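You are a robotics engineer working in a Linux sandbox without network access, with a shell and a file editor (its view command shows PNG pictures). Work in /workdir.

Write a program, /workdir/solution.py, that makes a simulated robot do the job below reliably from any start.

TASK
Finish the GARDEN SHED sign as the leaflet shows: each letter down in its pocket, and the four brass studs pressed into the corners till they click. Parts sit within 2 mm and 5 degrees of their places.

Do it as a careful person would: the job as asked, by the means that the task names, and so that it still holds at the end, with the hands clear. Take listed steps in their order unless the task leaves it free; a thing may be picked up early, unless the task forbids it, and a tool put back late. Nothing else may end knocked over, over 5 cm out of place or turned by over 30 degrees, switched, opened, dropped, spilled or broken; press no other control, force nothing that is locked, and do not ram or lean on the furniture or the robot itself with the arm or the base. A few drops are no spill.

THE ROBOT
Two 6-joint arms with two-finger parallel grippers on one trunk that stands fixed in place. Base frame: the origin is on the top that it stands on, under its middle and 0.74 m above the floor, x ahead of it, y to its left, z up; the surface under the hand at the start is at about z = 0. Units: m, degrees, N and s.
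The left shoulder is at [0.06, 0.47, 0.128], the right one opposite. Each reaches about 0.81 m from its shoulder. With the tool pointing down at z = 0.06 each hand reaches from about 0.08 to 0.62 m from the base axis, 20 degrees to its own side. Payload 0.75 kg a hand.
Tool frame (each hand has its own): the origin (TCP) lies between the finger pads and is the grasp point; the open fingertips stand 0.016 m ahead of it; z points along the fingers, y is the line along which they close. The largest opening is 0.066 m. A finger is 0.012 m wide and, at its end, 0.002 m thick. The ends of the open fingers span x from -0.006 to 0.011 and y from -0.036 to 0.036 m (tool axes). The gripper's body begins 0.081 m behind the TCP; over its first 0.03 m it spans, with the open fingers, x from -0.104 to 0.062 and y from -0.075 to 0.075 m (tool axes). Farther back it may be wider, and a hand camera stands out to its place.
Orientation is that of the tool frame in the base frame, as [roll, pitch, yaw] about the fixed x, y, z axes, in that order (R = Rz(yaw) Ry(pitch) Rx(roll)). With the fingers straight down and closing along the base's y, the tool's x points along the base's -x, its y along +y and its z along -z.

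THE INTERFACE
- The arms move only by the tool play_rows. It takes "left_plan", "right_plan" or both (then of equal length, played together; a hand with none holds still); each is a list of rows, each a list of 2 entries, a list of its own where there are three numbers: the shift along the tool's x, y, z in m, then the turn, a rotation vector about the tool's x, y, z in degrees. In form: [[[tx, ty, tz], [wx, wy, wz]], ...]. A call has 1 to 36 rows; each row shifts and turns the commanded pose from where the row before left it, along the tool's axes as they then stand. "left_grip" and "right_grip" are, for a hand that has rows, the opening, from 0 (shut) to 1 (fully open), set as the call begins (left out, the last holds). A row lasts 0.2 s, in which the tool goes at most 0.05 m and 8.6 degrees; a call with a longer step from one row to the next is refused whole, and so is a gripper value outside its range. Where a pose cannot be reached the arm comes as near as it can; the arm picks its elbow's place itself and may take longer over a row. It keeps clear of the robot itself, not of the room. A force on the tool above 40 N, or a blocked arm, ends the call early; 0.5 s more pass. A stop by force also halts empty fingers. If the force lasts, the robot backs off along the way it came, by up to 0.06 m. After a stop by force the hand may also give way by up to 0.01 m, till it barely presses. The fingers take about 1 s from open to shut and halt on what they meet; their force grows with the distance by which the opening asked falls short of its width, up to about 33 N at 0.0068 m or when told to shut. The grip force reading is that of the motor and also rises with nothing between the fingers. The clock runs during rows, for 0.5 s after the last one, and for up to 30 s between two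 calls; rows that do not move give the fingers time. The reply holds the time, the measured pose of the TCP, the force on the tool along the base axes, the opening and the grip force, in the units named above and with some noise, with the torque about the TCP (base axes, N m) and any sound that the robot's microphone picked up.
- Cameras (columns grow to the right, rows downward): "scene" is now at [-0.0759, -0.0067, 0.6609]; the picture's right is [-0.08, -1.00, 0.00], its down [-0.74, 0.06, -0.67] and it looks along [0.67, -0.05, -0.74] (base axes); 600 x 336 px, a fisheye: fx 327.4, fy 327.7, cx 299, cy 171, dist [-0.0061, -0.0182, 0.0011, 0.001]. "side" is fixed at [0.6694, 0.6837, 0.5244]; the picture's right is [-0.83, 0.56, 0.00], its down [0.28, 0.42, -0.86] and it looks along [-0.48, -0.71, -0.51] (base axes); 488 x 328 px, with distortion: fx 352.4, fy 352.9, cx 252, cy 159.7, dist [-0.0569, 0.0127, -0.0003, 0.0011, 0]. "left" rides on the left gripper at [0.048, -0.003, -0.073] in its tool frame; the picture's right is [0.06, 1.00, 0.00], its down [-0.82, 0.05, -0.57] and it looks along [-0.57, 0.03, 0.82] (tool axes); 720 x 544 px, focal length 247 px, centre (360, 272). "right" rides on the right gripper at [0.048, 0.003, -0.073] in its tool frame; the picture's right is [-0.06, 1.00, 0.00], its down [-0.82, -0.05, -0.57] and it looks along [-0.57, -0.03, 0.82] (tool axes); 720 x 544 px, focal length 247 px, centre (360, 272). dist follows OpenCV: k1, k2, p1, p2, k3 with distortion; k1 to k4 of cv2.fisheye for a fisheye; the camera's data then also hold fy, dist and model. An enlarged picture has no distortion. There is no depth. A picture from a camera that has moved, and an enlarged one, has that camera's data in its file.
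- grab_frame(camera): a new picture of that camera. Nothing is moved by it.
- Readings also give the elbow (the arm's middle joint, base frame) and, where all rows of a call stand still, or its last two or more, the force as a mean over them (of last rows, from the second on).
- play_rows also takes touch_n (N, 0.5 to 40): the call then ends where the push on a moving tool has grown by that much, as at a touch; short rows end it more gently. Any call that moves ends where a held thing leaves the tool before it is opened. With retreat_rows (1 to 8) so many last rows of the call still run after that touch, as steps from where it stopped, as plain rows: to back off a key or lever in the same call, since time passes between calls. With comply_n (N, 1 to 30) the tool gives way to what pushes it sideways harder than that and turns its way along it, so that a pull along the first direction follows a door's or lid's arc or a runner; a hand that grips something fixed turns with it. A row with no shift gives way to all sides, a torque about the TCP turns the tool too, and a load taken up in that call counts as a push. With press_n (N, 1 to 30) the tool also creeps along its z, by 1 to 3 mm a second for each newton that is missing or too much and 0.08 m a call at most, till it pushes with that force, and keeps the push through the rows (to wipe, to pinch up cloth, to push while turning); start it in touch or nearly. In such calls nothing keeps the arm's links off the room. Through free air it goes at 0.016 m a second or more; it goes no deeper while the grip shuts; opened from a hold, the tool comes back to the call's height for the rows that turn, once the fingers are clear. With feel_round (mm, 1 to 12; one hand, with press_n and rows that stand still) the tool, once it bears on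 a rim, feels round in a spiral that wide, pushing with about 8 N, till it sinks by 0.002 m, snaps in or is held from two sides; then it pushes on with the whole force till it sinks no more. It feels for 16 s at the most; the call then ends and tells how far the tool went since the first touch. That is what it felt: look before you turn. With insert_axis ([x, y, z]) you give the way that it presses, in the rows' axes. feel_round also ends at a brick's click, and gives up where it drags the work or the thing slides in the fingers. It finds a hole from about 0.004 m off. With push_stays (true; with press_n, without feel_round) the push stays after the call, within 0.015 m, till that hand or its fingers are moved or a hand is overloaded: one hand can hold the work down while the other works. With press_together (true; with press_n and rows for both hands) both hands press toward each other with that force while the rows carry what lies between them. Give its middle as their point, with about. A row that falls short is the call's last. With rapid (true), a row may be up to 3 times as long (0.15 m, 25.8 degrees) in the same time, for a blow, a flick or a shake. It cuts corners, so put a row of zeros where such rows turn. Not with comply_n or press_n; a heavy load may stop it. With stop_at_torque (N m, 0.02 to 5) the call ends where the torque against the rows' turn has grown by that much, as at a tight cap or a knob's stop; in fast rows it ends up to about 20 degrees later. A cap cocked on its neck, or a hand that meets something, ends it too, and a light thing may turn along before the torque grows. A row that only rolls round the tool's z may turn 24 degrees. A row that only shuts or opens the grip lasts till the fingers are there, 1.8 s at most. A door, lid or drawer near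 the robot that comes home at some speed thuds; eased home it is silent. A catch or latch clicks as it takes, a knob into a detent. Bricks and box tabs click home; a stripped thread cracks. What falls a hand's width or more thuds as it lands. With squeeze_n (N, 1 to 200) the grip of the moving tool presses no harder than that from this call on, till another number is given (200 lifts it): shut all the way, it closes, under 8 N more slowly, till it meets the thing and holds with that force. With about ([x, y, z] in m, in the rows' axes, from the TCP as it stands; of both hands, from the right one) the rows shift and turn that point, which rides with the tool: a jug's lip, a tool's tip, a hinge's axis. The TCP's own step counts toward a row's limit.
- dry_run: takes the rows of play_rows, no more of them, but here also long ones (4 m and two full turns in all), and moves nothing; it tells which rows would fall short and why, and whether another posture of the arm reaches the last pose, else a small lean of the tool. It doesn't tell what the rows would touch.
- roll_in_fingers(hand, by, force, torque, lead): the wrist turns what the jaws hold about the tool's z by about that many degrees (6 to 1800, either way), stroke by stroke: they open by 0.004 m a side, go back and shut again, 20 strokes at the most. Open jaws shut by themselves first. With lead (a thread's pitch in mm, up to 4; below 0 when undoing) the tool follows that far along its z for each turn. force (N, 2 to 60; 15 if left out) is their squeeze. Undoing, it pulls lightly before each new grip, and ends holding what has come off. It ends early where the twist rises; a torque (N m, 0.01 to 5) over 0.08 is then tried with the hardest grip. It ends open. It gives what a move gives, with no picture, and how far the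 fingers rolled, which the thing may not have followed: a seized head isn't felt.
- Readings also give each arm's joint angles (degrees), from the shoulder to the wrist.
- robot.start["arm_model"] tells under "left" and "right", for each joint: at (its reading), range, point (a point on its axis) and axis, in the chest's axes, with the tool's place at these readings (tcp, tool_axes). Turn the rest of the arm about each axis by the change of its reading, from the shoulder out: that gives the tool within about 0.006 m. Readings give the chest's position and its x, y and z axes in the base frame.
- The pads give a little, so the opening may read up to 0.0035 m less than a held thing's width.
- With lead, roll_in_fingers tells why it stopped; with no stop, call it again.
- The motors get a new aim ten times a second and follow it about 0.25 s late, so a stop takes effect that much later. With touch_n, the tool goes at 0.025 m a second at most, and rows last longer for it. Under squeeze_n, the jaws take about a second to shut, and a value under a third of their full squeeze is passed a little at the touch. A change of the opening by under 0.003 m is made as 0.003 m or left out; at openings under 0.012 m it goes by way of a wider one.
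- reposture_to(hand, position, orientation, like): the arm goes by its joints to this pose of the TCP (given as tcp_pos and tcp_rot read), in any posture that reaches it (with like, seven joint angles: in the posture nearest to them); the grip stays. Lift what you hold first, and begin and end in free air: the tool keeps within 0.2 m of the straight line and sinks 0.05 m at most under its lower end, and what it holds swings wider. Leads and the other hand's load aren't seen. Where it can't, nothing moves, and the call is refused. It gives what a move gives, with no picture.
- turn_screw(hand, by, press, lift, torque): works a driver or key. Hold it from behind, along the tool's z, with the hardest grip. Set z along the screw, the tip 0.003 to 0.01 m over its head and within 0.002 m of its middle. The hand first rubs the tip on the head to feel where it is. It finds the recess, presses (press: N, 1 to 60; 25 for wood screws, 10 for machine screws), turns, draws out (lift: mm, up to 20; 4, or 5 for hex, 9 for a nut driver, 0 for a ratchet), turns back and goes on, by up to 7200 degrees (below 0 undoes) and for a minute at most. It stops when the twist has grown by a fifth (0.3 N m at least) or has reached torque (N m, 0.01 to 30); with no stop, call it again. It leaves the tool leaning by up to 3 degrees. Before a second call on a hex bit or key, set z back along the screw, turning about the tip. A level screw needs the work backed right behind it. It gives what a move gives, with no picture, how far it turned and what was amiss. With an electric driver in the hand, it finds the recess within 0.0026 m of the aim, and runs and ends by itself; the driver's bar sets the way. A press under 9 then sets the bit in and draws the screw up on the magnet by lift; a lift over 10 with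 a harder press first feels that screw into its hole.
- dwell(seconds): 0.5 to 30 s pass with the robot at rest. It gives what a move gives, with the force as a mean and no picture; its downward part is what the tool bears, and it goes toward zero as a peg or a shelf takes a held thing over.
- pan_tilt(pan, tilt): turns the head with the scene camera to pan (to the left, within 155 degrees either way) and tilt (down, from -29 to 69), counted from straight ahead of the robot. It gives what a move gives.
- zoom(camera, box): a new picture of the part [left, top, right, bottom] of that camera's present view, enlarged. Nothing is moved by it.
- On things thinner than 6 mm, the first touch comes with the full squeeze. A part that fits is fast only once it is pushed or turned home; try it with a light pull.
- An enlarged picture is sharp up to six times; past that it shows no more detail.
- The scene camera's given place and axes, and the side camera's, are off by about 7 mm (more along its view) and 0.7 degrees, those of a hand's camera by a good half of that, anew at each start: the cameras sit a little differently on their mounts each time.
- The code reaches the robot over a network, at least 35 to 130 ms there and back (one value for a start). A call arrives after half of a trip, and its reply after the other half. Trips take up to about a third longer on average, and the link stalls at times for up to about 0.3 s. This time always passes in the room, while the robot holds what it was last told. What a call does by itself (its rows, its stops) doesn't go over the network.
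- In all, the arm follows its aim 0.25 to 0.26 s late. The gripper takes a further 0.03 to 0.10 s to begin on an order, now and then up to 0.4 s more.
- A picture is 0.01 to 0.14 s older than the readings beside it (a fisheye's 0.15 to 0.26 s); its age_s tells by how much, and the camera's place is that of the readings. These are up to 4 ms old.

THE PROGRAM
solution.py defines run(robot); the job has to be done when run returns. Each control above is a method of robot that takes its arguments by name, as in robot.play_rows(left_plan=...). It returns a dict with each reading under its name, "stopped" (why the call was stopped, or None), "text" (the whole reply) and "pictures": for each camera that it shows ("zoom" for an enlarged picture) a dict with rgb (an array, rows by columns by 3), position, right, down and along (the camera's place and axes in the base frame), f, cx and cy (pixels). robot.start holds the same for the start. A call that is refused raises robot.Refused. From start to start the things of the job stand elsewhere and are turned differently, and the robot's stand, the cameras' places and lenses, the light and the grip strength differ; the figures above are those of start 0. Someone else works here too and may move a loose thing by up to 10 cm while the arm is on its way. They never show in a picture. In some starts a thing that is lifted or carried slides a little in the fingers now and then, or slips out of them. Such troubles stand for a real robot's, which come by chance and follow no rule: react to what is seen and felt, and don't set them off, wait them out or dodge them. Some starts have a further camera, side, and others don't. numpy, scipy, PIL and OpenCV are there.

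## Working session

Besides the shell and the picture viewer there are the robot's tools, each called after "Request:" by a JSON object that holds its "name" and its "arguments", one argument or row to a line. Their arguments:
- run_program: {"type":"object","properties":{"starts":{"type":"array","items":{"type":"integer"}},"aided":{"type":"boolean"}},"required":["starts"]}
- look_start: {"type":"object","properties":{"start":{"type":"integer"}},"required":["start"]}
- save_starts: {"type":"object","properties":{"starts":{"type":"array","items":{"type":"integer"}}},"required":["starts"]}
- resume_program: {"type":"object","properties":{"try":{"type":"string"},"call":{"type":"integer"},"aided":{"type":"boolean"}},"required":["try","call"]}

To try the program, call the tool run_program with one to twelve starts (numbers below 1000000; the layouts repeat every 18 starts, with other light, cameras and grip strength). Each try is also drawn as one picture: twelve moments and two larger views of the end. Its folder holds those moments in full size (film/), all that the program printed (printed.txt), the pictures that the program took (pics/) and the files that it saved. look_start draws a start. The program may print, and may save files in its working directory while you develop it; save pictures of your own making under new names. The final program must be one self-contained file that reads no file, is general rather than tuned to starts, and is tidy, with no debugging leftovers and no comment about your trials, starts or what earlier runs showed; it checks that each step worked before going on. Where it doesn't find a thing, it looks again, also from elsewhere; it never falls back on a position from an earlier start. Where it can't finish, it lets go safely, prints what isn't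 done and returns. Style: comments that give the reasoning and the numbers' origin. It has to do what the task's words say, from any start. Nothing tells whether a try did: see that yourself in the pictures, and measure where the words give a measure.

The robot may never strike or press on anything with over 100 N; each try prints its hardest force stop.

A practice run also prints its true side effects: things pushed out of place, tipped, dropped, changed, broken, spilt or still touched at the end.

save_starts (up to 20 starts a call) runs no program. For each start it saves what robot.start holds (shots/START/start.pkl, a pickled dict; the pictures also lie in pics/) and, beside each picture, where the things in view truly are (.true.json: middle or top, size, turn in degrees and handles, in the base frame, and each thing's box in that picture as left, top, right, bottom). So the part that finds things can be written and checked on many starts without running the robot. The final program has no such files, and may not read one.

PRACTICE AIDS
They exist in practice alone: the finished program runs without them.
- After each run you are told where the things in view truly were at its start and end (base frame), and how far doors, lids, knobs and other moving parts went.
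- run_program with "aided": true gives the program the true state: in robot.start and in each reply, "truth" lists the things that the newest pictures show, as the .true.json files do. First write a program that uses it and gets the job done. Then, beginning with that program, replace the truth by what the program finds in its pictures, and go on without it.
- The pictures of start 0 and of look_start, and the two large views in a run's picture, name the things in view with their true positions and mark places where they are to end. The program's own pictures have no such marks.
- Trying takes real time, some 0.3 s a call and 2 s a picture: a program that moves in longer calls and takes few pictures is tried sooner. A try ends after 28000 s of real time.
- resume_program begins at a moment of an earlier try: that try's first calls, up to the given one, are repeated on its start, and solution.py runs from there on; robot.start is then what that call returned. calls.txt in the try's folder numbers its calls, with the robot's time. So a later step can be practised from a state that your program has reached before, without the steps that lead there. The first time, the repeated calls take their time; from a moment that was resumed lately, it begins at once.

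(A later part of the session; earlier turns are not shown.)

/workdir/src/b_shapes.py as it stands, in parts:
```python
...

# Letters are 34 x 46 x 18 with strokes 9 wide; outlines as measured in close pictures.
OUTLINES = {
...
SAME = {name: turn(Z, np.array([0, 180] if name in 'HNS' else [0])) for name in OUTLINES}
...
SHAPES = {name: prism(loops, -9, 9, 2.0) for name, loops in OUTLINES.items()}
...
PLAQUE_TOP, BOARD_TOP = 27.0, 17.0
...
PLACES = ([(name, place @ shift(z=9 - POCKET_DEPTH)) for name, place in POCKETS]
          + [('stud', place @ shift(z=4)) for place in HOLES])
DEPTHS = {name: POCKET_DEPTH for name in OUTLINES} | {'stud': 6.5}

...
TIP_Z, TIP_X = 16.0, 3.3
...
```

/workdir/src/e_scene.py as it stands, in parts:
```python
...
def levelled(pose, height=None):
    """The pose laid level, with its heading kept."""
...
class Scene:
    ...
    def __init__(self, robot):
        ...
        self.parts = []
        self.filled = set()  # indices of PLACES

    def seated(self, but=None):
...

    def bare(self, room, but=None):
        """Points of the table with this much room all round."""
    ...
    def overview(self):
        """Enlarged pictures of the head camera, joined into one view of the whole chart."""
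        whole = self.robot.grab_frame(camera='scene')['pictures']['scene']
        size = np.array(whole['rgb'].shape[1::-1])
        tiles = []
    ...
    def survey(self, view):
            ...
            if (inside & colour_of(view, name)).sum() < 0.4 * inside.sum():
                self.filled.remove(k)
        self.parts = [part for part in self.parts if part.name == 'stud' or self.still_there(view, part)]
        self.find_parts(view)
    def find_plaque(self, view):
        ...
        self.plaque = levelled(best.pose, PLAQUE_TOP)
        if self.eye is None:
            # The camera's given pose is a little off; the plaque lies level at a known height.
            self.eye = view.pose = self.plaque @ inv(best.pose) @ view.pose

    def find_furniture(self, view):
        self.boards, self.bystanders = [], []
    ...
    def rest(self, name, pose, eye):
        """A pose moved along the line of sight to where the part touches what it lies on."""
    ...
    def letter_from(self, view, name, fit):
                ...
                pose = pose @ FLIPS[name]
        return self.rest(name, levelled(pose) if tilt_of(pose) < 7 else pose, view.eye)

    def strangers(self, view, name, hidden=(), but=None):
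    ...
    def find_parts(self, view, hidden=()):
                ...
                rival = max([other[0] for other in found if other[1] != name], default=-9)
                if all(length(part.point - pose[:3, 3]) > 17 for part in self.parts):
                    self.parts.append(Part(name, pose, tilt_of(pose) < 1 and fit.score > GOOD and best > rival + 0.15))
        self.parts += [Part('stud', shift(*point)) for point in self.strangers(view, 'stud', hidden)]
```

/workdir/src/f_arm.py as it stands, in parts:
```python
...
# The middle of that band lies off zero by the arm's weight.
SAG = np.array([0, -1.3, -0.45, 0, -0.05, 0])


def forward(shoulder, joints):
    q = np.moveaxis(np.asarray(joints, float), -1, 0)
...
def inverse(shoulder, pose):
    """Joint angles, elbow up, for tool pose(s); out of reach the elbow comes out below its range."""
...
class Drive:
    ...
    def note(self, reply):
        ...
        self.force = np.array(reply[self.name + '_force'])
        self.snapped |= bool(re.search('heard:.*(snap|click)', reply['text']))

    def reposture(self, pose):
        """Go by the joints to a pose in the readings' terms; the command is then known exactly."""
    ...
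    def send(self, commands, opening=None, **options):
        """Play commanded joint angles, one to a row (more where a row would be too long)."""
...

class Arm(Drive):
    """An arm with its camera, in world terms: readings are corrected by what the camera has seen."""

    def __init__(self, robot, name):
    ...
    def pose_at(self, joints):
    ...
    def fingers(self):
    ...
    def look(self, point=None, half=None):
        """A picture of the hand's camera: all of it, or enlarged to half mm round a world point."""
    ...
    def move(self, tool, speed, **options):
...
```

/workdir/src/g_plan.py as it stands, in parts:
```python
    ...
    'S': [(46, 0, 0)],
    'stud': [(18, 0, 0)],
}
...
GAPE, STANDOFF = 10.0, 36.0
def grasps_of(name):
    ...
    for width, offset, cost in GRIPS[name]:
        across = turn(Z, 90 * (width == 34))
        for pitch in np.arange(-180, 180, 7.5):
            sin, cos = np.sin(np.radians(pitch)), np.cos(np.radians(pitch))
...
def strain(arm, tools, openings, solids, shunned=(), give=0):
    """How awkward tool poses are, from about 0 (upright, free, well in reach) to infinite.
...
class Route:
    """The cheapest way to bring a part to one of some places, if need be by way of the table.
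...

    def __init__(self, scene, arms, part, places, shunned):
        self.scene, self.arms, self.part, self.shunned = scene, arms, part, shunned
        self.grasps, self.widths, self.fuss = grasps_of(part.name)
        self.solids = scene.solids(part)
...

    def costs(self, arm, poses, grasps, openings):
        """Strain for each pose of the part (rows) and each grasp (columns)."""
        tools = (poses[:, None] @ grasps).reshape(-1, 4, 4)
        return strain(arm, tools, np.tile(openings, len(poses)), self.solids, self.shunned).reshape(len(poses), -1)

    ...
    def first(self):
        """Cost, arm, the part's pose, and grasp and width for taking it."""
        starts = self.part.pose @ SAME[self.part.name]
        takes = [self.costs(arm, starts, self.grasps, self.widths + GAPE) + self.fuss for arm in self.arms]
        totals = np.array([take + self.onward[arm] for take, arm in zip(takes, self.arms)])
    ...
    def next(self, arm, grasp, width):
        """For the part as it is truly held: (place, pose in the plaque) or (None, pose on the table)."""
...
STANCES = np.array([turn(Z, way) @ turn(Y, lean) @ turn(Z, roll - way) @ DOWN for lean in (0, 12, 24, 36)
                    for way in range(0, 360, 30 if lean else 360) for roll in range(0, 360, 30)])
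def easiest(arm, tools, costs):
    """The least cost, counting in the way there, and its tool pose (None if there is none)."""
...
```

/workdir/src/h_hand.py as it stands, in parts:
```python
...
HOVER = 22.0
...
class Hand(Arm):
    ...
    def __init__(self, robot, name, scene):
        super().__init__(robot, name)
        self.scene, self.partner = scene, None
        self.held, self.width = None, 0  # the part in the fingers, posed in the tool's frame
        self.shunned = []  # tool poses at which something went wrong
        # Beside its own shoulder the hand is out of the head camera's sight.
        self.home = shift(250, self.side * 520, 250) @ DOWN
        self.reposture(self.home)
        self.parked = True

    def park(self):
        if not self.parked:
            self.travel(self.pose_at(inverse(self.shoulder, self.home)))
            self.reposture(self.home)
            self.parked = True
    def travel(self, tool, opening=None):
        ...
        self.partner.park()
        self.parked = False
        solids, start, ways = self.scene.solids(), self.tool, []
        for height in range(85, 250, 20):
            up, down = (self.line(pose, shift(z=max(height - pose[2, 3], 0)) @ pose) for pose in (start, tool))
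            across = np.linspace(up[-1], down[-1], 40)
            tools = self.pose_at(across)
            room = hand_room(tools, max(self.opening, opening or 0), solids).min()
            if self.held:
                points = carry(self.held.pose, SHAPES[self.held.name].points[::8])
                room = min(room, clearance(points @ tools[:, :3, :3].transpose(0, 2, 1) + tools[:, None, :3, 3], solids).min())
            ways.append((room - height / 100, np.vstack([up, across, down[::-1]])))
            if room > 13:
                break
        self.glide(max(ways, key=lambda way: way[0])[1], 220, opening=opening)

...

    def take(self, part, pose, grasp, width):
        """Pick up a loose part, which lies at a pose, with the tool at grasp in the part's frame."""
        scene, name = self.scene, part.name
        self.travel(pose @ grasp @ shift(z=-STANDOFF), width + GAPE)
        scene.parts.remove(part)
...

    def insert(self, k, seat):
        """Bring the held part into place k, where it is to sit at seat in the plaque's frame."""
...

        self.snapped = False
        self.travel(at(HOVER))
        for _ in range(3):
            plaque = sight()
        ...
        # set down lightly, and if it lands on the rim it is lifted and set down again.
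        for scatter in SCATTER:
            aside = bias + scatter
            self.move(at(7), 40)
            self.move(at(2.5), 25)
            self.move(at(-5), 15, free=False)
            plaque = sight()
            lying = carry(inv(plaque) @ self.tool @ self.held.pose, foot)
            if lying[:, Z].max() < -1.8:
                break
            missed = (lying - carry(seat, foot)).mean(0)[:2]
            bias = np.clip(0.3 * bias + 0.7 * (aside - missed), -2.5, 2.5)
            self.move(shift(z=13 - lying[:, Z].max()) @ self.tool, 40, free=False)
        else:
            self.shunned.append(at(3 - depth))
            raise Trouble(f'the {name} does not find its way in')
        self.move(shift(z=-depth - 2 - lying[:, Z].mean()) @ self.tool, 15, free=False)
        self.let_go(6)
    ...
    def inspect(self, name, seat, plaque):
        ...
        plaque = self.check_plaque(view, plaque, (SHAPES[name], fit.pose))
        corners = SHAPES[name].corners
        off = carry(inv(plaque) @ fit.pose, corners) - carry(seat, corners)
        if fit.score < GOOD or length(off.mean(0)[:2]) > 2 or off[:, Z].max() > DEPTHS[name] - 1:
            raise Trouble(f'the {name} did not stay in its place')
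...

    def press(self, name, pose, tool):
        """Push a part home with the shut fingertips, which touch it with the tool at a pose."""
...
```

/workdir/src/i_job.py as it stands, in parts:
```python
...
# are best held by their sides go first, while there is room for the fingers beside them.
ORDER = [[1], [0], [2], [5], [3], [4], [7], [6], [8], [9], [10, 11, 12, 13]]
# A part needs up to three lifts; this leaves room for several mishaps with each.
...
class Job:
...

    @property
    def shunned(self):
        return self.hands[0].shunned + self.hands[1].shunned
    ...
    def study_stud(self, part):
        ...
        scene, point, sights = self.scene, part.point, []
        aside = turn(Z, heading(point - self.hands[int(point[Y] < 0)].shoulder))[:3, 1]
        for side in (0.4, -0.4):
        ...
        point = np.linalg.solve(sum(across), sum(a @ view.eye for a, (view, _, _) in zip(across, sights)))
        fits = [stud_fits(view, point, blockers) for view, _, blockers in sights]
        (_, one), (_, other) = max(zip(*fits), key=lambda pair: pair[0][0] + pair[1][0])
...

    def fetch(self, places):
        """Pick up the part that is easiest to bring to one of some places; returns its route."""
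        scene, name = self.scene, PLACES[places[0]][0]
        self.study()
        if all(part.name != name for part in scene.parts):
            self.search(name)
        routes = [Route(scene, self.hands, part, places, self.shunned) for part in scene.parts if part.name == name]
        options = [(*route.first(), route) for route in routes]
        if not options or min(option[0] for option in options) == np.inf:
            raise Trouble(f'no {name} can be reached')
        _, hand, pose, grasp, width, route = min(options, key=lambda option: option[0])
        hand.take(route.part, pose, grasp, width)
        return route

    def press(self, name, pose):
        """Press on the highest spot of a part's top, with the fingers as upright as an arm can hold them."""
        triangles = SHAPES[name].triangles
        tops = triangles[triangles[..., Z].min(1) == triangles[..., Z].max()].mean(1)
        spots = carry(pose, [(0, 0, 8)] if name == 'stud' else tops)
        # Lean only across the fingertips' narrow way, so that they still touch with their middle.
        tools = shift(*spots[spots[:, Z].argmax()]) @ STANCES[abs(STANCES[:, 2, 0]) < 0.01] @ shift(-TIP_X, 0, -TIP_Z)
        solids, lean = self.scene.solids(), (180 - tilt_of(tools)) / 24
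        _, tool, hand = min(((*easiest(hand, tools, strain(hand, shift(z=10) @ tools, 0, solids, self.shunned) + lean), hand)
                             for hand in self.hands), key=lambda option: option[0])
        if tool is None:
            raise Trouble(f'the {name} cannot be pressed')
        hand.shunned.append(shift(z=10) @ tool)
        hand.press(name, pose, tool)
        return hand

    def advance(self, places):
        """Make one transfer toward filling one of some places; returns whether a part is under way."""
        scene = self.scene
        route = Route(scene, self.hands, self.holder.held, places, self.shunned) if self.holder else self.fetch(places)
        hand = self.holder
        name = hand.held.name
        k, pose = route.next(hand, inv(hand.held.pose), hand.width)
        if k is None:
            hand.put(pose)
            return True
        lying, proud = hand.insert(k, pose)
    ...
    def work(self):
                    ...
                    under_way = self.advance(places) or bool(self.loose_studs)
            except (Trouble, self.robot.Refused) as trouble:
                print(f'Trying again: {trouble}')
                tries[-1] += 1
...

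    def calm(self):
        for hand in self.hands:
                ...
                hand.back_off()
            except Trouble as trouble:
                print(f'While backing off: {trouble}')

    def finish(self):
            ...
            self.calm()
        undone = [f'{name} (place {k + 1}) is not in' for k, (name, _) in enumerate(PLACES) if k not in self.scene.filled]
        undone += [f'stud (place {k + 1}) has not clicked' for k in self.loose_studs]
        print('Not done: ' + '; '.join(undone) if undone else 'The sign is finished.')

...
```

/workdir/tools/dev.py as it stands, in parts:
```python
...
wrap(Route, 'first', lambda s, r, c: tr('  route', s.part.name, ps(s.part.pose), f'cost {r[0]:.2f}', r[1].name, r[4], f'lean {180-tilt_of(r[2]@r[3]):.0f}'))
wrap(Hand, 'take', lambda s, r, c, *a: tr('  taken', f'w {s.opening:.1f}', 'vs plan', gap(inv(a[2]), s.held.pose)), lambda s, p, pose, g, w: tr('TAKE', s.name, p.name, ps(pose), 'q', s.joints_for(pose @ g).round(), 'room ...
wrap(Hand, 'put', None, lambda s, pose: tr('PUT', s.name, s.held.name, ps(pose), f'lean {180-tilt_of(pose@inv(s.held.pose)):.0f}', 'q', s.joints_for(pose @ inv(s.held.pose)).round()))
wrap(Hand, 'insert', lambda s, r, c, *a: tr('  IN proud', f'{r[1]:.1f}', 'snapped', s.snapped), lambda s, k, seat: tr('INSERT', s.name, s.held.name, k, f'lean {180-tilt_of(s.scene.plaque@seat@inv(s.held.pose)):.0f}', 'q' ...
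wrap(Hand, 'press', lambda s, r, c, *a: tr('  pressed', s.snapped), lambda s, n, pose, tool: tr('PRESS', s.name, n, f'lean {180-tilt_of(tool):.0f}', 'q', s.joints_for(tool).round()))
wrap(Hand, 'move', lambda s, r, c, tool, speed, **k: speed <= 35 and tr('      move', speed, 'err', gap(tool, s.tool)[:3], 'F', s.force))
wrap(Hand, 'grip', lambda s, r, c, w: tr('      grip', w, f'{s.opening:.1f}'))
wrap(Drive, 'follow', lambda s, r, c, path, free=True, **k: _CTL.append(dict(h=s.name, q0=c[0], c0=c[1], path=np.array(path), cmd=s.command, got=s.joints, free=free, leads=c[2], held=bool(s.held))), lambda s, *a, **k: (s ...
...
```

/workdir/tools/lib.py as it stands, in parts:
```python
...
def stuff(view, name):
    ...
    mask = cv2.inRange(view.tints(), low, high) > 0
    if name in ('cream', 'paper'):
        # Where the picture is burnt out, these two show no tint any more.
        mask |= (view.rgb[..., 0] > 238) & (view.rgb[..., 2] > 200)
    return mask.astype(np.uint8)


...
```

```bash
cd /workdir && cat tools/x3.py; head -40 runs/010_start37/printed.txt | cut -c1-260
```

```text
def run(robot):
    try: trial(robot)
    finally: dump()
def trial(robot):
    A,TH,PL=setup(robot,['right']);a=A['right'];P=[(PLAQUE,np.eye(4))]
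    name={36:'G',37:'H',38:'D',39:'S'}[START]
    t=[t for t in TH if f'cut {name.lower()} ' in t['name'] and t['centre'][1]<0][0]
    L=[(SHAPES[name],np.eye(4))];T=shift(*np.array(t['centre'])*1000)@turn(Z,t['yaw'])
    pocket=[p for n,p in POCKETS if n==name][-1]@shift(z=9)
    best=None
    for yaw in ((0,180) if name in 'DS' else (90,270)):
      for tl in (0,-10,10,-20,20):
        G=shift(z=-1)@turn(Z,yaw)@DOWN@turn(Y,tl)@shift(-TIP_X,0,-TIP_Z)
        q=np.array([a.joints_for(T@G),a.joints_for(PL@pocket@G)])
        m=min(np.minimum(q-LOWEST,HIGHEST-q).min(),10)-abs(tl)*.2
        if best is None or m>best[0]: best=(m,G,46 if name in 'DS' else 34,tl)
    m,G,w,tl=best;print('grasp',m,w,tl)
    a.move(shift(z=80)@T@G,opening=w+14)
    a.move(shift(z=30)@T@G,speed=100)
    v=a.look(T[:3,3],45);f=Fit([v],L,T,[5,5,2,1,1,5],2.5,a.fingers(),start=slide(v,L,T,10,a.fingers())[0]);keep('pre',v,T=f.pose,name=name,B=(a.tool,a.opening))
    print('letter',gap(T,f.pose),f.score);T=f.pose
    a.move(shift(z=12)@T@G,speed=60);print('err',gap(shift(z=12)@T@G,a.tool))
    a.move(T@G,speed=40);print('err',gap(T@G,a.tool),brief(a))
    a.grip(0);print('shut',gap(T@G,a.tool),brief(a))
    held=inv(a.tool)@T
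    a.move(shift(z=50)@a.tool,speed=100);print('lifted',brief(a))
    def see(tag,plq=True):
        nonlocal held,PL
        v=a.look(carry(a.tool@held,[0,0,0]),42);B=a.fingers()
        f=Fit([v],L,a.tool@held,[3,3,3,4,4,4],2,B);new=inv(a.tool)@f.pose
        s=f'{tag}: held {gap(held,new)} sc {f.score:.2f}';held=new
        keep(tag,v,T=f.pose,name=name,B=(a.tool,a.opening))
        if plq:
            v2=a.look();g=Fit([v2,v],P,PL,[2,2,2,.5,.5,.5],2,B+[(SHAPES[name],f.pose)]);PL=g.pose
            s+=f' pl {g.score:.2f} rel {gap(np.eye(4),inv(PL@pocket)@f.pose)}'
        print(s)
        return gap(np.eye(4),inv(PL@pocket)@f.pose)
    see('lift',False)
    goal=lambda x,y,z: PL@pocket@shift(x,y,z)@inv(held)
    rel=lambda: gap(np.eye(4),inv(PL@pocket)@a.tool@held)
    a.move(goal(0,0,45));a.move(goal(0,0,20),speed=80);see('hover')
    for k,(ox,oy) in enumerate(((0,0),(0,0),(1.2,0),(0,-1.2),(-1.5,1.5))):
        if k: a.move(goal(0,0,22),speed=60)
        a.move(goal(ox,oy,9),speed=40);print(' at9',rel())
        a.move(goal(ox,oy,3),speed=25);print(' at3',rel())
        a.move(goal(ox,oy,-7),speed=15,free=False);print(' down',rel(),brief(a));e=see(f'down{k}')
        if e[2]>-2:
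            if k%2==0:
                s=np.arange(1,33)/32;pts=[goal(2.0*u*np.cos(u*8*np.pi),2.0*u*np.sin(u*8*np.pi),-5) for u in s]
                a.follow(a.joints_for(np.array(pts+[goal(0,0,-7)])),free=False);print(' spiral',rel(),brief(a))
            else:
                ax=(-np.array([0,0,1.])@a.tool[:3,:3]).tolist()
                a.send([a.command]*2,press_n=8,feel_round=3,insert_axis=ax);print(' feel',rel(),brief(a));a.command=a.joints+a.leads.mean(0)
            see(f'search{k}')
    a.grip(w+8);see('open');a.move(shift(z=60)@a.tool,speed=60)
    v=a.look();keep('end',v)
tips True [-4.03  1.38  4.    0.24 -0.02  0.07]
cal [ 0.49 -3.46 -2.43 -0.39  0.83 -0.54] 0.82 500
cal [-0.76 -0.7   0.31 -0.85 -0.23 -0.36] 0.86 500
cal [ 0.46  0.56  0.1  -0.16 -0.    0.12] 0.8 500
cal [-0.3  -0.61  0.1   0.17  0.07  0.02] 0.85 500
[-0.19 -0.07  0.06  0.25 -0.91 -1.2  -0.13  0.01 -0.01  0.28  0.14 -0.03 -2.99 -0.21 -0.05  0.07  0.01 -0.29]
grasp 10.0 34 0
letter [-1.54 -0.04 -0.54  0.45 -0.05  0.28] 0.8470191215478496
err [ 0.24  1.53  0.33  0.34 -0.19  0.12]
err [-0.36  0.22  0.53  0.29 -0.1   0.12] w 48.1 gf 0.0 F [0.5, 0.6, 2.4] right joints allow a turn about the tool's z of: [270.0, -70.0]
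shut [-0.47 -0.36 -0.28 -0.06 -0.04  0.12] w 32.9 gf 29.8 F [-1.9, 0.2, 4.3] right joints allow a turn about the tool's z of: [270.0, -70.0]
lifted w 32.9 gf 29.9 F [0.3, 1.1, -3.5] right joints allow a turn about the tool's z of: [270.0, -70.0]
lift: held [-0.23  0.47  0.04 -0.01 -0.07 -0.09] sc 0.76
hover: held [ 0.07  0.02 -0.13  0.16 -0.14  0.  ] sc 0.83 pl 0.92 rel [ 0.71 -0.62 20.6  -0.54 -0.57 -0.31]
 at9 [ 0.15  0.23  9.18 -0.24  0.01  0.28]
 at3 [-0.06  0.54  3.28 -0.14  0.01  0.17]
 down [-0.12  0.14 -7.53 -0.03  0.11 -0.43] w 32.9 gf 29.7 F [0.0, 0.6, 3.8] right joints allow a turn about the tool's z of: [230.0, -120.0]
down0: held [ 0.01 -0.04 -0.01  0.12  0.06  0.04] sc 0.72 pl 0.88 rel [ 0.03  0.03 -7.02 -0.16  0.13 -0.43]
 at9 [ 0.03 -1.5   9.18 -0.17 -0.08  0.29]
 at3 [-0.62 -0.69  2.78 -0.16  0.13 -0.22]
 down [ 0.06  0.39 -7.12  0.03  0.12  0.17] w 32.9 gf 30.4 F [0.9, -0.6, 2.4] right joints allow a turn about the tool's z of: [230.0, -120.0]
down1: held [-0.18  0.04  0.05 -0.33 -0.91 -0.05] sc 0.73 pl 0.89 rel [ 0.2   0.61 -7.29  0.94  0.43  0.24]
 at9 [ 2.   -0.32 10.04  0.04 -0.34 -0.03]
 at3 [ 1.02  0.3   2.64  0.04 -0.24 -0.04]
 down [ 0.88  0.84 -0.77  0.33 -0.25  0.16] w 32.9 gf 30.2 F [-0.8, -2.1, 17.3] right joints allow a turn about the tool's z of: [230.0, -120.0]
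down2: held [ 0.2   0.04 -0.26 -0.23  0.07 -0.12] sc 0.86 pl 0.91 rel [ 0.78  0.83 -0.74  0.27 -0.02  0.28]
 spiral [ 2.31 -0.08 -0.61  0.16 -0.71 -0.1 ] w 32.9 gf 30.1 F [2.0, 2.0, 17.0] right joints allow a turn about the tool's z of: [230.0, -120.0]
search2: held [-0.01 -0.02 -0.15 -0.34 -0.32 -0.05] sc 0.86 pl 0.91 rel [ 2.39 -0.37 -0.46  0.5  -0.43 -0.09]
 at9 [ 0.61 -0.32  9.42  0.12  0.08 -0.  ]
 at3 [ 0.31 -1.73  2.43 -0.09 -0.11  0.  ]
 down [ 0.44 -1.07 -0.97  0.21 -0.32 -0.4 ] w 32.9 gf 29.7 F [0.5, 0.9, 15.5] right joints allow a turn about the tool's z of: [220.0, -120.0]
down3: held [ 0.01  0.01 -0.03  0.03  0.25  0.05] sc 0.85 pl 0.91 rel [ 0.49 -0.9  -0.73 -0.06 -0.31 -0.35]
Traceback (most recent call last):
  File "solution.py", line 671, in run
    try: trial(robot)
         ~~~~~^^^^^^^
```

```bash
cd /workdir && cp -r src /tmp/src_013 && python - <<'E'
import re
def sub(path, old, new, n=1):
    s=open(path).read(); assert s.count(old)>=1, (path, old); assert n!=1 or s.count(old)==1,(path,old,s.count(old)); open(path,'w').write(s.replace(old,new))
# glare
sub('src/d_recognise.py','''    if name in ('cream', 'paper'):
        # Where the picture is burnt out, these two show no tint any more.
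        mask |= (view.rgb[..., 0] > 238) & (view.rgb[..., 2] > 200)
    return mask.astype(np.uint8)
''','''    # Where the picture is burnt out it shows no tint any more. That happens to pale things, and
    # to flat brass that mirrors the lamp, which keeps only a seam of its colour.
    burnt = view.rgb[..., 0] > 238
    if name in ('cream', 'paper'):
        mask |= burnt & (view.rgb[..., 2] > 200)
    elif name == 'brass':
        mask |= burnt & (cv2.dilate(mask.astype(np.uint8), disc(4 * view.f / view.eye[Z])) > 0)
    return mask.astype(np.uint8)
''')
E
tools/build.sh; cat > tools/t5.py <<'E'
from vv import *
import lib
lib.Gallery=lambda:None
def scene_at(m):
    st=m.get('state');sc=Scene(None);sc.plaque=st['plaque'];sc.filled=st['filled'];sc.boards=[(BOARD,p) for p in st['boards']]
    sc.bystanders=[(block(h[0],h[1],c[2]-h[2],c[2]+h[2]),p) for h,c,p in st['by']];sc.parts=[Part(*p) for p in st['parts']];return sc
if __name__=='__main__':
  ims=[]
  for run,vs,P in (('013_start56',(16,17,43),(532,-260,12)),('013_start62',(13,14,36),(546,-202,12))):
    d,M=load(run)
    for n in vs:
        m=M[n];v=view(d,m);sc=scene_at(m);F=jaws(FINGERS,m['opening'],m['tool'])
        part=min(sc.parts,key=lambda p:length(p.point-P));pts=sc.strangers(v,'stud',F,part);print(run,n,pts)
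        fs=stud_fits(v,np.array(pts[0]),sc.blockers(part)+F);o=np.argsort([-f[0] for f in fs])[:3]
        print([(k,round(fs[k][0],2),round(fs[k][1].score,2)) for k in o],fs[o[0]][1].pose[:3,3])
        im=canvas(v);im[colour_of(v,'stud')>0,0]=255;draw(im,v,alone('stud'),fs[o[0]][1].pose);ims.append(cv2.resize(im,None,fx=.55,fy=.55))
  sheet(ims,3)
E
python tools/t5.py
```

```text
013_start56 16 [array([ 534., -262.,   12.])]
[(np.int64(1), np.float64(0.16), np.float64(0.76)), (np.int64(0), np.float64(0.03), np.float64(0.77)), (np.int64(4), np.float64(0.01), np.float64(0.7))] [ 533.7  -262.94    8.33]
013_start56 17 [array([ 534., -262.,   12.])]
[(np.int64(1), np.float64(0.08), np.float64(0.82)), (np.int64(0), np.float64(-0.08), np.float64(0.89)), (np.int64(10), np.float64(-0.17), np.float64(0.73))] [ 534.26 -262.59   11.03]
013_start56 43 [array([ 536., -264.,   12.])]
[(np.int64(1), np.float64(0.07), np.float64(0.83)), (np.int64(0), np.float64(-0.14), np.float64(0.85)), (np.int64(10), np.float64(-0.24), np.float64(0.69))] [ 534.54 -262.91   10.69]
013_start62 13 [array([ 550., -204.,   12.])]
[(np.int64(0), np.float64(0.01), np.float64(0.76)), (np.int64(1), np.float64(0.0), np.float64(0.68)), (np.int64(9), np.float64(0.0), np.float64(0.67))] [ 549.75 -203.75    7.6 ]
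013_start62 14 [array([ 550., -202.,   12.])]
[(np.int64(1), np.float64(0.13), np.float64(0.81)), (np.int64(0), np.float64(-0.05), np.float64(0.86)), (np.int64(10), np.float64(-0.11), np.float64(0.74))] [ 549.13 -203.26   10.49]
013_start62 36 [array([ 550., -204.,   12.])]
[(np.int64(1), np.float64(0.13), np.float64(0.82)), (np.int64(0), np.float64(-0.07), np.float64(0.85)), (np.int64(10), np.float64(-0.13), np.float64(0.72))] [ 549.16 -203.17   10.89]
```

```bash
cd /workdir && cat > /tmp/ed.py <<'E'
def sub(path, old, new):
    path='/workdir/src/'+path if not path.startswith('/') else path
    s=open(path).read(); assert s.count(old)==1,(path,old[:80],s.count(old)); open(path,'w').write(s.replace(old,new))
def between(path, a, b, new):
    path='/workdir/src/'+path if not path.startswith('/') else path
    s=open(path).read(); assert s.count(a)==1,(a,s.count(a)); i=s.index(a); j=s.index(b,i) if b else len(s); open(path,'w').write(s[:i]+new+s[j:])
E
cat > /tmp/e1.py <<'E'
from ed import *
# ---- arm
sub('f_arm.py','''SAG = np.array([0, -1.3, -0.45, 0, -0.05, 0])
''','''SAG = np.array([0, -1.3, -0.45, 0, -0.05, 0])
# N m for each degree by which a command leads its joint, measured by pushing on the plaque.
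STIFFNESS = np.array([6.5, 4, 4.5, 1.1, 1.3, 1.1])
''')
sub('f_arm.py','''        self.snapped = False
''','')
sub('f_arm.py','''        self.snapped |= bool(re.search('heard:.*(snap|click)', reply['text']))
''','')
sub('f_arm.py','''

class Arm(Drive):''','''
    def bear_down(self, force):
        """Push harder by so many newtons, straight down.

        The wrist is much softer than the arm, so a command that merely lies lower would push the
        fingertips outward too. Instead each joint gets just the lead that this force asks of it.
        """
        tips = forward(self.shoulder, self.joints + np.vstack([np.zeros(6), np.eye(6)])) @ [TIP_X, 0, TIP_Z, 1]
        levers = np.degrees(tips[1:, Z] - tips[0, Z]) / 1000
        self.send([self.command - force * levers / STIFFNESS] * 3)


class Arm(Drive):''')
# ---- scene
sub('e_scene.py','''        self.filled = set()  # indices of PLACES
''','''        self.filled, self.clicked = set(), set()  # indices of PLACES
''')
sub('e_scene.py','''    def bare(self''','''    def done(self, k):
        return k in self.filled and (k in self.clicked or PLACES[k][0] != 'stud')

    def socket(self, name, pose):
        """The empty place that a part at this pose has sunk into, and its seat there (or None)."""
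        for k, (other, place) in enumerate(PLACES):
            for seat in place @ SAME[name] if other == name and k not in self.filled else ():
                off = gap(self.plaque @ seat, pose)
                if length(off[:2]) < 3 and off[Z] < 4.5 and length(off[3:]) < 12:
                    return k, seat

    def bare(self''')
sub('e_scene.py','''        whole = self.robot.grab_frame(camera='scene')['pictures']['scene']
''','''        if self.eye is None:
            # From here the head's picture reaches from the robot's foot to the leaflet.
            self.robot.pan_tilt(pan=0, tilt=56)
        whole = self.robot.grab_frame(camera='scene')['pictures']['scene']
''')
sub('e_scene.py','''                self.filled.remove(k)
''','''                self.filled.remove(k)
''')
sub('e_scene.py','''        return self.rest(name, levelled(pose) if tilt_of(pose) < 7 else pose, view.eye)
''','''        if self.socket(name, pose):
            return pose
        return self.rest(name, levelled(pose) if tilt_of(pose) < 7 else pose, view.eye)
''')
sub('e_scene.py','''                if all(length(part.point - pose[:3, 3]) > 17 for part in self.parts):
                    self.parts.append(Part(name, pose, tilt_of(pose) < 1 and fit.score > GOOD and best > rival + 0.15))
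''','''                # Only a letter that lies flat on the table or a board is taken on trust from afar.
                plain = tilt_of(pose) < 1 and pose[Z, 3] < BOARD_TOP + 11 and fit.score > GOOD and best > rival + 0.15
                if all(length(part.point - pose[:3, 3]) > 17 for part in self.parts):
                    self.parts.append(Part(name, pose, plain))
''')
# ---- hand
sub('h_hand.py','''        super().__init__(robot, name)
        self.scene, self.partner = scene, None
''','''        self.scene, self.partner = scene, None
        super().__init__(robot, name)
''')
sub('h_hand.py','''        self.reposture(self.home)
        self.parked = True

    def park(self):
        if not self.parked:
            self.travel(self.pose_at(inverse(self.shoulder, self.home)))
            self.reposture''','''        self.parked = False

    def note(self, reply):
        super().note(reply)
        if self.scene.plaque is not None and re.search('heard:.*(snap|click)', reply['text']):
            here = carry(inv(self.scene.plaque), self.tool[:3, 3])
            self.scene.clicked |= {k for k, (_, place) in enumerate(PLACES) if length(place[:3, 3] - here) < 50}

    def park(self):
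        if not self.parked:
            # At the start the hand is high in the air and needs no way planned.
            if self.scene.plaque is not None:
                self.travel(self.pose_at(inverse(self.shoulder, self.home)))
            self.reposture''')
sub('h_hand.py','''        self.snapped = False
        self.travel(at(HOVER))
''','''        self.scene.clicked.discard(k)
        self.travel(at(HOVER))
''')
between('h_hand.py','''        for scatter in SCATTER:''','''        else:
            self.shunned.append(at(3''','''        for scatter in SCATTER:
            aside = bias + scatter
            self.lower(at(0))
            plaque = sight()
            lying = carry(inv(plaque) @ self.tool @ self.held.pose, foot)
            if lying[:, Z].max() > -1.8 and lying[:, Z].mean() < -1.2:
                # It has begun to go in.
                self.move(shift(z=-6) @ self.tool, 15, free=False)
                plaque = sight()
                lying = carry(inv(plaque) @ self.tool @ self.held.pose, foot)
            if lying[:, Z].max() < -1.8:
                break
            missed = (lying - carry(seat, foot)).mean(0)[:2]
            bias = np.clip(0.3 * bias + 0.7 * (aside - missed), -2.5, 2.5)
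            self.move(shift(z=20 - lying[:, Z].max()) @ self.tool, 50, free=False)
''')
sub('h_hand.py','''    def insert(self, k, seat):''','''    def lower(self, touching):
        """Come down through the tool pose at which the held part meets the plaque's face, and 6 beyond.

        Each short step makes good the sideways error of the last. None leads upward, for a joint
        that turns back loses its place.
        """
        self.move(shift(z=10) @ touching, 40)
        for height in (6, 4.5, 3.5, 2.6, 1.8):
            off = gap(touching, self.tool)
            if off[Z] < 1.8 or (off[Z] < 5 and length(off[:2]) < 0.3):
                break
            self.move(shift(z=min(height, off[Z] - 0.7)) @ touching, 25)
        off = gap(touching, self.tool)
        self.move(shift(z=-6 - off[Z]) @ self.tool if length(off[:2]) < 0.3 else shift(z=-6) @ touching, 15, free=False)

    def insert(self, k, seat):''')
between('h_hand.py','''    def press(self, name, pose, tool):''',None,'''    def press(self, k, pose, tool):
        """Push the part in place k home with the shut fingertips, which touch it with the tool at a pose."""
        name = PLACES[k][0]
        self.travel(shift(z=25) @ tool, 0)
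        fit = self.refit(name, pose, [4, 4, 2, 1, 1, 1], self.scene.blockers())[0]
        if fit.score < GOOD:
            raise Trouble(f'the {name} is not where it was')
        tool = shift(*fit.pose[:3, 3] - pose[:3, 3]) @ tool
        self.move(shift(z=8) @ tool, 50)
        self.move(shift(z=3) @ tool, 25)
        self.move(shift(z=-3) @ tool, 20, free=False)
        # A stud takes up to 25 N, and the reading holds some newtons of friction on top; a letter
        # has nothing to overcome but friction. The robot stops by itself at 40 N.
        for _ in range(12):
            if k in self.scene.clicked or self.force[Z] > (33 if name == 'stud' else 16):
                break
            self.bear_down(3.5)
        self.move(shift(z=STANDOFF) @ tool, 50, free=False)
''')
sub('h_hand.py','''self.scene.clicked |= {k for k, (_, place) in enumerate(PLACES) if length(place[:3, 3] - here) < 50}''',
'''self.scene.clicked |= {k for k in STUDS if length(PLACES[k][1][:3, 3] - here) < 50}''')
sub('b_shapes.py','''DEPTHS = {''','''STUDS = [k for k, (name, _) in enumerate(PLACES) if name == 'stud']
DEPTHS = {''')
# ---- job
between('i_job.py','ORDER = [[1]','''    @property
    def shunned''','''ORDER = [[1], [0], [2], [5], [3], [4], [7], [6], [8], [9], STUDS]
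# A part needs up to three lifts; this leaves room for several mishaps with each.
TRIES = 10
# Besides a step that fails and a call that is refused, a picture may be unfit to reckon with.
SETBACKS = Trouble, ValueError, cv2.error


class Job:
    def __init__(self, robot):
        self.setbacks = *SETBACKS, robot.Refused
        self.scene = Scene(robot)
        self.hands = [Hand(robot, name, self.scene) for name in ('left', 'right')]
        self.hands[0].partner, self.hands[1].partner = self.hands[::-1]

''')
between('i_job.py','''        aside = turn(Z, heading(point''','''        fits = [stud_fits''','''        ahead, aside = turn(Z, heading(point - self.hands[int(point[Y] < 0)].shoulder))[:3, :2].T
        for count, lean in enumerate((aside, -aside, -ahead, ahead)):
            if len(sights) == 2 or (count == 2 and not sights):
                break
            hand = self.view_of(point, [(0, 0, 1) + 0.4 * lean], 135)
            if hand:
                view = hand.look(point, 50)
                near = [other for other in scene.strangers(view, 'stud', hand.fingers(), part) if length(other - point) < 45]
                if near:
                    point = min(near, key=lambda other: length(other - point))
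                    sights.append((view, point, scene.blockers(part) + hand.fingers()))
        scene.parts.remove(part)
        if len(sights) < 2:
            return
        # The point nearest to both lines of sight; should they run alike, it stays about where it is.
        across = [np.eye(3) - 0.997 * np.outer(*[unit(seen - view.eye)] * 2) for view, seen, _ in sights]
        point = np.linalg.solve(sum(across), sum(a @ seen for a, (_, seen, _) in zip(across, sights)))
''')
between('i_job.py','''    def fetch(self, places):''','''    def calm(self):''','''    def fetch(self, places):
        """Pick up the part that is easiest to bring to one of some places; returns its route."""
        scene, name = self.scene, PLACES[places[0]][0]
        if all(part.name != name for part in scene.parts):
            self.search(name)
        # Where no grasp leaves the usual room, a tight one has to do.
        for give in (0, 3):
            routes = [Route(scene, self.hands, part, places, self.shunned, give) for part in scene.parts if part.name == name]
            options = [option for option in ((*route.first(), route) for route in routes) if option[0] < np.inf]
            if options:
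                _, hand, pose, grasp, width, route = min(options, key=lambda option: option[0])
                hand.take(route.part, pose, grasp, width, route.gape)
                return route
        raise Trouble(f'no {name} can be reached')

    def press(self, k, pose):
        """Press on the highest spot of a part's top, with the fingers as upright as an arm can hold them."""
        name = PLACES[k][0]
        triangles = SHAPES[name].triangles
        tops = triangles[triangles[..., Z].min(1) == triangles[..., Z].max()].mean(1)
        spots = carry(pose, [(0, 0, 8)] if name == 'stud' else tops)
        # Lean only across the fingertips' narrow way, so that they still touch with their middle.
        tools = shift(*spots[spots[:, Z].argmax()]) @ STANCES[abs(STANCES[:, 2, 0]) < 0.01] @ shift(-TIP_X, 0, -TIP_Z)
        solids, lean = self.scene.solids(), (180 - tilt_of(tools)) / 24
        _, tool, hand = min(((*easiest(hand, tools, strain(hand, shift(z=10) @ tools, 0, solids, self.shunned) + lean), hand)
                             for hand in self.hands), key=lambda option: option[0])
        if tool is None:
            raise Trouble(f'the {name} cannot be pressed')
        hand.shunned.append(shift(z=10) @ tool)
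        hand.press(k, pose, tool)
        return hand

    def settle(self, k, seat, pose, proud):
        """Count a part as in its place; a letter that stands proud there is first pushed down."""
        name = PLACES[k][0]
        if name != 'stud' and proud > 1.5:
            proud = self.press(k, pose).inspect(name, seat, self.scene.plaque)[1]
            if proud > 1.5:
                raise Trouble(f'the {name} still stands proud')
        self.scene.filled.add(k)

    def advance(self, places):
        """Make one step toward finishing one of some places; returns whether a part is under way."""
        scene = self.scene
        if self.holder and self.holder.held.name != PLACES[places[0]][0]:
            self.holder.put(anywhere(scene, self.holder))
            return False
        if not self.holder:
            self.study()
            for part in scene.parts:
                # What has come to lie in its place by itself stays there.
                if found := scene.socket(part.name, part.pose):
                    scene.parts.remove(part)
                    self.settle(*found, part.pose, standing(part.name, part.pose, scene.plaque @ found[1])[:, Z].max())
                    return False
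            if places[0] in scene.filled:
                self.fasten(places[0])
                return False
        places = [k for k in places if k not in scene.filled]
        route = Route(scene, self.hands, self.holder.held, places, self.shunned) if self.holder else self.fetch(places)
        hand = self.holder
        k, pose = route.next(hand, inv(hand.held.pose), hand.width)
        if k is None:
            hand.put(pose)
            return True
        self.settle(k, pose, *hand.insert(k, pose))
        return not scene.done(k)

    def fasten(self, k):
        """Press a stud until it clicks."""
        self.scene.filled.remove(k)
        try:
            self.press(k, self.scene.plaque @ PLACES[k][1])
        finally:
            self.scene.filled.add(k)

    def next_places(self, tries):
        """The open places of the earliest step, the most urgent first. What keeps failing waits till last."""
        scene = self.scene
        for limit in (TRIES, 2 * TRIES):
            for step in ORDER:
                places = [k for k in step if not scene.done(k) and tries[k] < limit]
                if places:
                    return sorted(places, key=lambda k: (k in scene.filled) == bool(self.holder))

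    def work(self):
        tries, setbacks = [0] * len(PLACES), 0
        prepared = under_way = False
        while setbacks < 5 * TRIES:
            try:
                if not prepared:
                    self.prepare()
                elif not under_way:
                    self.survey()
                prepared, under_way = True, False
                places = self.next_places(tries)
                if not places:
                    return
                tries[places[0]] += 1
                under_way = self.advance(places)
            except self.setbacks as trouble:
                print(f'Trying again: {trouble}')
                setbacks += 1
                self.calm()

''')
sub('i_job.py','''            except Trouble as trouble:
                print(f'While backing''','''            except self.setbacks as trouble:
                print(f'While backing''')
sub('i_job.py','''        except (Trouble, self.robot.Refused) as trouble:
            print(f'While finishing''','''        except self.setbacks as trouble:
            print(f'While finishing''')
between('i_job.py','''        undone = [f'{name} (place''','''        print('Not done''','''        undone = [f'{name} (place {k + 1}) ' + ('has not clicked' if k in self.scene.filled else 'is not in')
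                  for k, (name, _) in enumerate(PLACES) if not self.scene.done(k)]
''')
sub('h_hand.py','''        corners = SHAPES[name].corners
        off = carry(inv(plaque) @ fit.pose, corners) - carry(seat, corners)
''','''        off = standing(name, fit.pose, plaque @ seat)
''')
sub('b_shapes.py','''# Letters are 34 x 46''','''def standing(name, pose, seat):
    """How far each corner of a part is from where it would be at a seat, in the seat's axes."""
    return carry(inv(seat) @ pose, SHAPES[name].corners) - SHAPES[name].corners


# Letters are 34 x 46''')
# ---- plan
sub('g_plan.py','''    'stud': [(18, 0, 0)],''','''    'stud': [(18, 0, 0), (18.5, 0, 1.2)],''')
sub('g_plan.py','''        across = turn(Z, 90 * (width == 34))
''','''        # A stud is held across its head, or else from its dome to the tip of its peg.
        across = shift(z=-1.25) @ turn(X, 90) if width == 18.5 else turn(Z, 90 * (width == 34))
''')
sub('g_plan.py','''    def __init__(self, scene, arms, part, places, shunned):
        self.scene, self.arms, self.part, self.shunned = scene, arms, part, shunned
''','''    def __init__(self, scene, arms, part, places, shunned, give=0):
        self.scene, self.arms, self.part, self.shunned = scene, arms, part, shunned
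        self.give, self.gape = give, GAPE - 1.5 * give
''')
sub('g_plan.py','''    def costs(self, arm, poses, grasps, openings):''','''    def costs(self, arm, poses, grasps, openings, give=0):''')
sub('g_plan.py','''self.solids, self.shunned).reshape(len(poses), -1)''','''self.solids, self.shunned, give).reshape(len(poses), -1)''')
sub('g_plan.py','''self.costs(arm, starts, self.grasps, self.widths + GAPE) + self.fuss''','''self.costs(arm, starts, self.grasps, self.widths + self.gape, self.give) + self.fuss''')
sub('h_hand.py','''    def take(self, part, pose, grasp, width):''','''    def take(self, part, pose, grasp, width, gape):''')
sub('h_hand.py','''shift(z=-STANDOFF), width + GAPE)''','''shift(z=-STANDOFF), width + gape)''')
# dev wrapper
D='/workdir/tools/dev.py'
sub(D,"lambda s, p, pose, g, w: tr('TAKE'","lambda s, p, pose, g, w, gp: tr('TAKE'")
sub(D,"'snapped', s.snapped)","'snapped', a[0] in s.scene.clicked)")
sub(D,"tr('  pressed', s.snapped), lambda s, n, pose, tool","tr('  pressed', a[0] in s.scene.clicked), lambda s, n, pose, tool")
sub(D,"wrap(Hand, 'grip'","wrap(Hand, 'bear_down', lambda s, r, c, f: tr('      bear', gap(c, s.tool)[:3], 'F', s.force), lambda s, f: s.tool)\nwrap(Hand, 'grip'")
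E
cd /tmp && python e1.py && cd /workdir && tools/build.sh tools/dev.py && cat tools/t2.py && time python tools/t2.py 18 19 | tail -32
```

```text
from dbg import *
arms=[Arm(FakeRobot,h) for h in('left','right')]
for s in map(int,sys.argv[1:]):
    sc=load_scene(s);t0=time.time();out=[];n=0
    if s==31:
        for p in sc.parts:
            if p.name=='G' and p.point[0]>500: p.name='S'
    for ks in [[1],[0],[2],[5],[3],[4],[7],[6],[8],[9]]+[[10,11,12,13]]*4:
        ks=[k for k in ks if k not in sc.filled];name=PLACES[ks[0]][0]
        R=[Route(sc,arms,p,ks,[]) for p in sc.parts if p.name==name];F=[r.first() for r in R]
        i=np.argmin([f[0] for f in F]);r,f=R[i],F[i];part=r.part;txt=f'{name}{tilt_of(part.pose):.0f}[{f[0]:.1f}]'
        for it in range(5):
            cost,arm,pose,g,w=f
            if cost==np.inf: txt+=' INF';sc.filled.add(ks[0]);break
            k,to=r.next(arm,g,w);n+=1
            T=(to if k is None else sc.plaque@to)@g
            txt+=f' {arm.name[0]}{w}:{180-tilt_of(pose@g):.0f}/{hand_room((pose@g)[None],w+10,r.solids)[0]:.0f}>{180-tilt_of(T):.0f}'+(f'e{arm.joints_for(T)[2]:.0f}' if arm.joints_for(T)[2]<42 else '')
            if k is not None: sc.filled.add(k);break
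            j=np.argmin([length(gap(to,q)) for q in r.stages]);rel=releases_of(name);rest=rel[j%len(rel)][1]
            part.pose=r.stages[j-j%len(rel)+rest];r=Route(sc,arms,part,ks,[]);f=r.first()
        sc.parts.remove(part);out.append(txt)
    print(s,f'{time.time()-t0:.0f}s n={n}',' | '.join(out),flush=True)
18 10s n=20 A0[0.7] l34:8/9>8 | G0[0.7] r46:22/9>22 | R0[0.9] l46:15/10>15 | N43[2.6] l46:20/10>22 r34:0/10>0 | D0[0.2] r46:8/9>8 | E31[1.1] r46:32/4>8 | H34[0.4] r34:18/9>22 | S0[0.2] r46:8/10>8 | E0[0.5] l46:22/9>22 | D0[1.0] l46:30/9>30 | stud0[0.8] r18.0:0/2>0 | stud90[4.9] l18.0:21/1>28 l18.0:26/5>22 | stud180[8.5] r18.0:30/3>52 r18.0:15/6>21 r18.0:25/5>22 | stud180[8.5] l18.0:30/3>52 l18.0:15/6>21 l18.0:25/5>22
19 4s n=16 A0[0.3] l34:8/10>8 | G0[0.1] r46:0/10>0 | R0[0.8] l34:8/10>8 | N0[0.4] l34:15/10>15 | D0[0.2] r46:8/9>8 | E0[0.6] r46:15/9>15 | H0[0.1] r34:0/9>0 | S0[0.1] r46:0/10>0 | E0[1.6] l34:22/10>22 | D0[2.1] l34:30/10>30 | stud0[0.6] r18.0:8/3>8 | stud0[0.8] r18.0:0/2>0 | stud0[2.0] l18.0:8/1>8 | stud180[7.9] l18.0:37/3>44 l18.0:15/6>21 r18.0:26/5>22
real	0m14.396s
user	0m12.920s
sys	0m1.405s
```

```bash
cd /tmp && cat > e2.py <<'E'
from ed import *
sub('i_job.py','''        if self.holder and self.holder.held.name != PLACES[places[0]][0]:''','''        if self.holder and (self.holder.held.name != PLACES[places[0]][0] or places[0] in scene.filled):''')
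sub('i_job.py','''            proud = self.press(k, pose).inspect(name, seat, self.scene.plaque)[1]
            if proud > 1.5:
''','''            if self.press(k, pose).inspect(name, seat, self.scene.plaque)[1] > 2:
''')
sub('e_scene.py','''                plain = tilt_of(pose) < 1 and pose[Z, 3] < BOARD_TOP + 11 and fit.score > GOOD and best > rival + 0.15
''','''                flat = tilt_of(pose) < 1 and pose[Z, 3] < BOARD_TOP + 11 and not self.socket(name, pose)
''')
sub('e_scene.py','''Part(name, pose, plain))''','''Part(name, pose, flat and fit.score > GOOD and best > rival + 0.15))''')
E
python e2.py; cd /workdir; tools/build.sh tools/dev.py; grep -n "START" tools/xlib.py tools/xh.py | head -3; python -c "import ast;ast.parse(open('solution.py').read())"
```

```text
tools/xh.py:4:START=int(re.search(r'start(\d+)',os.getcwd()).group(1))
```

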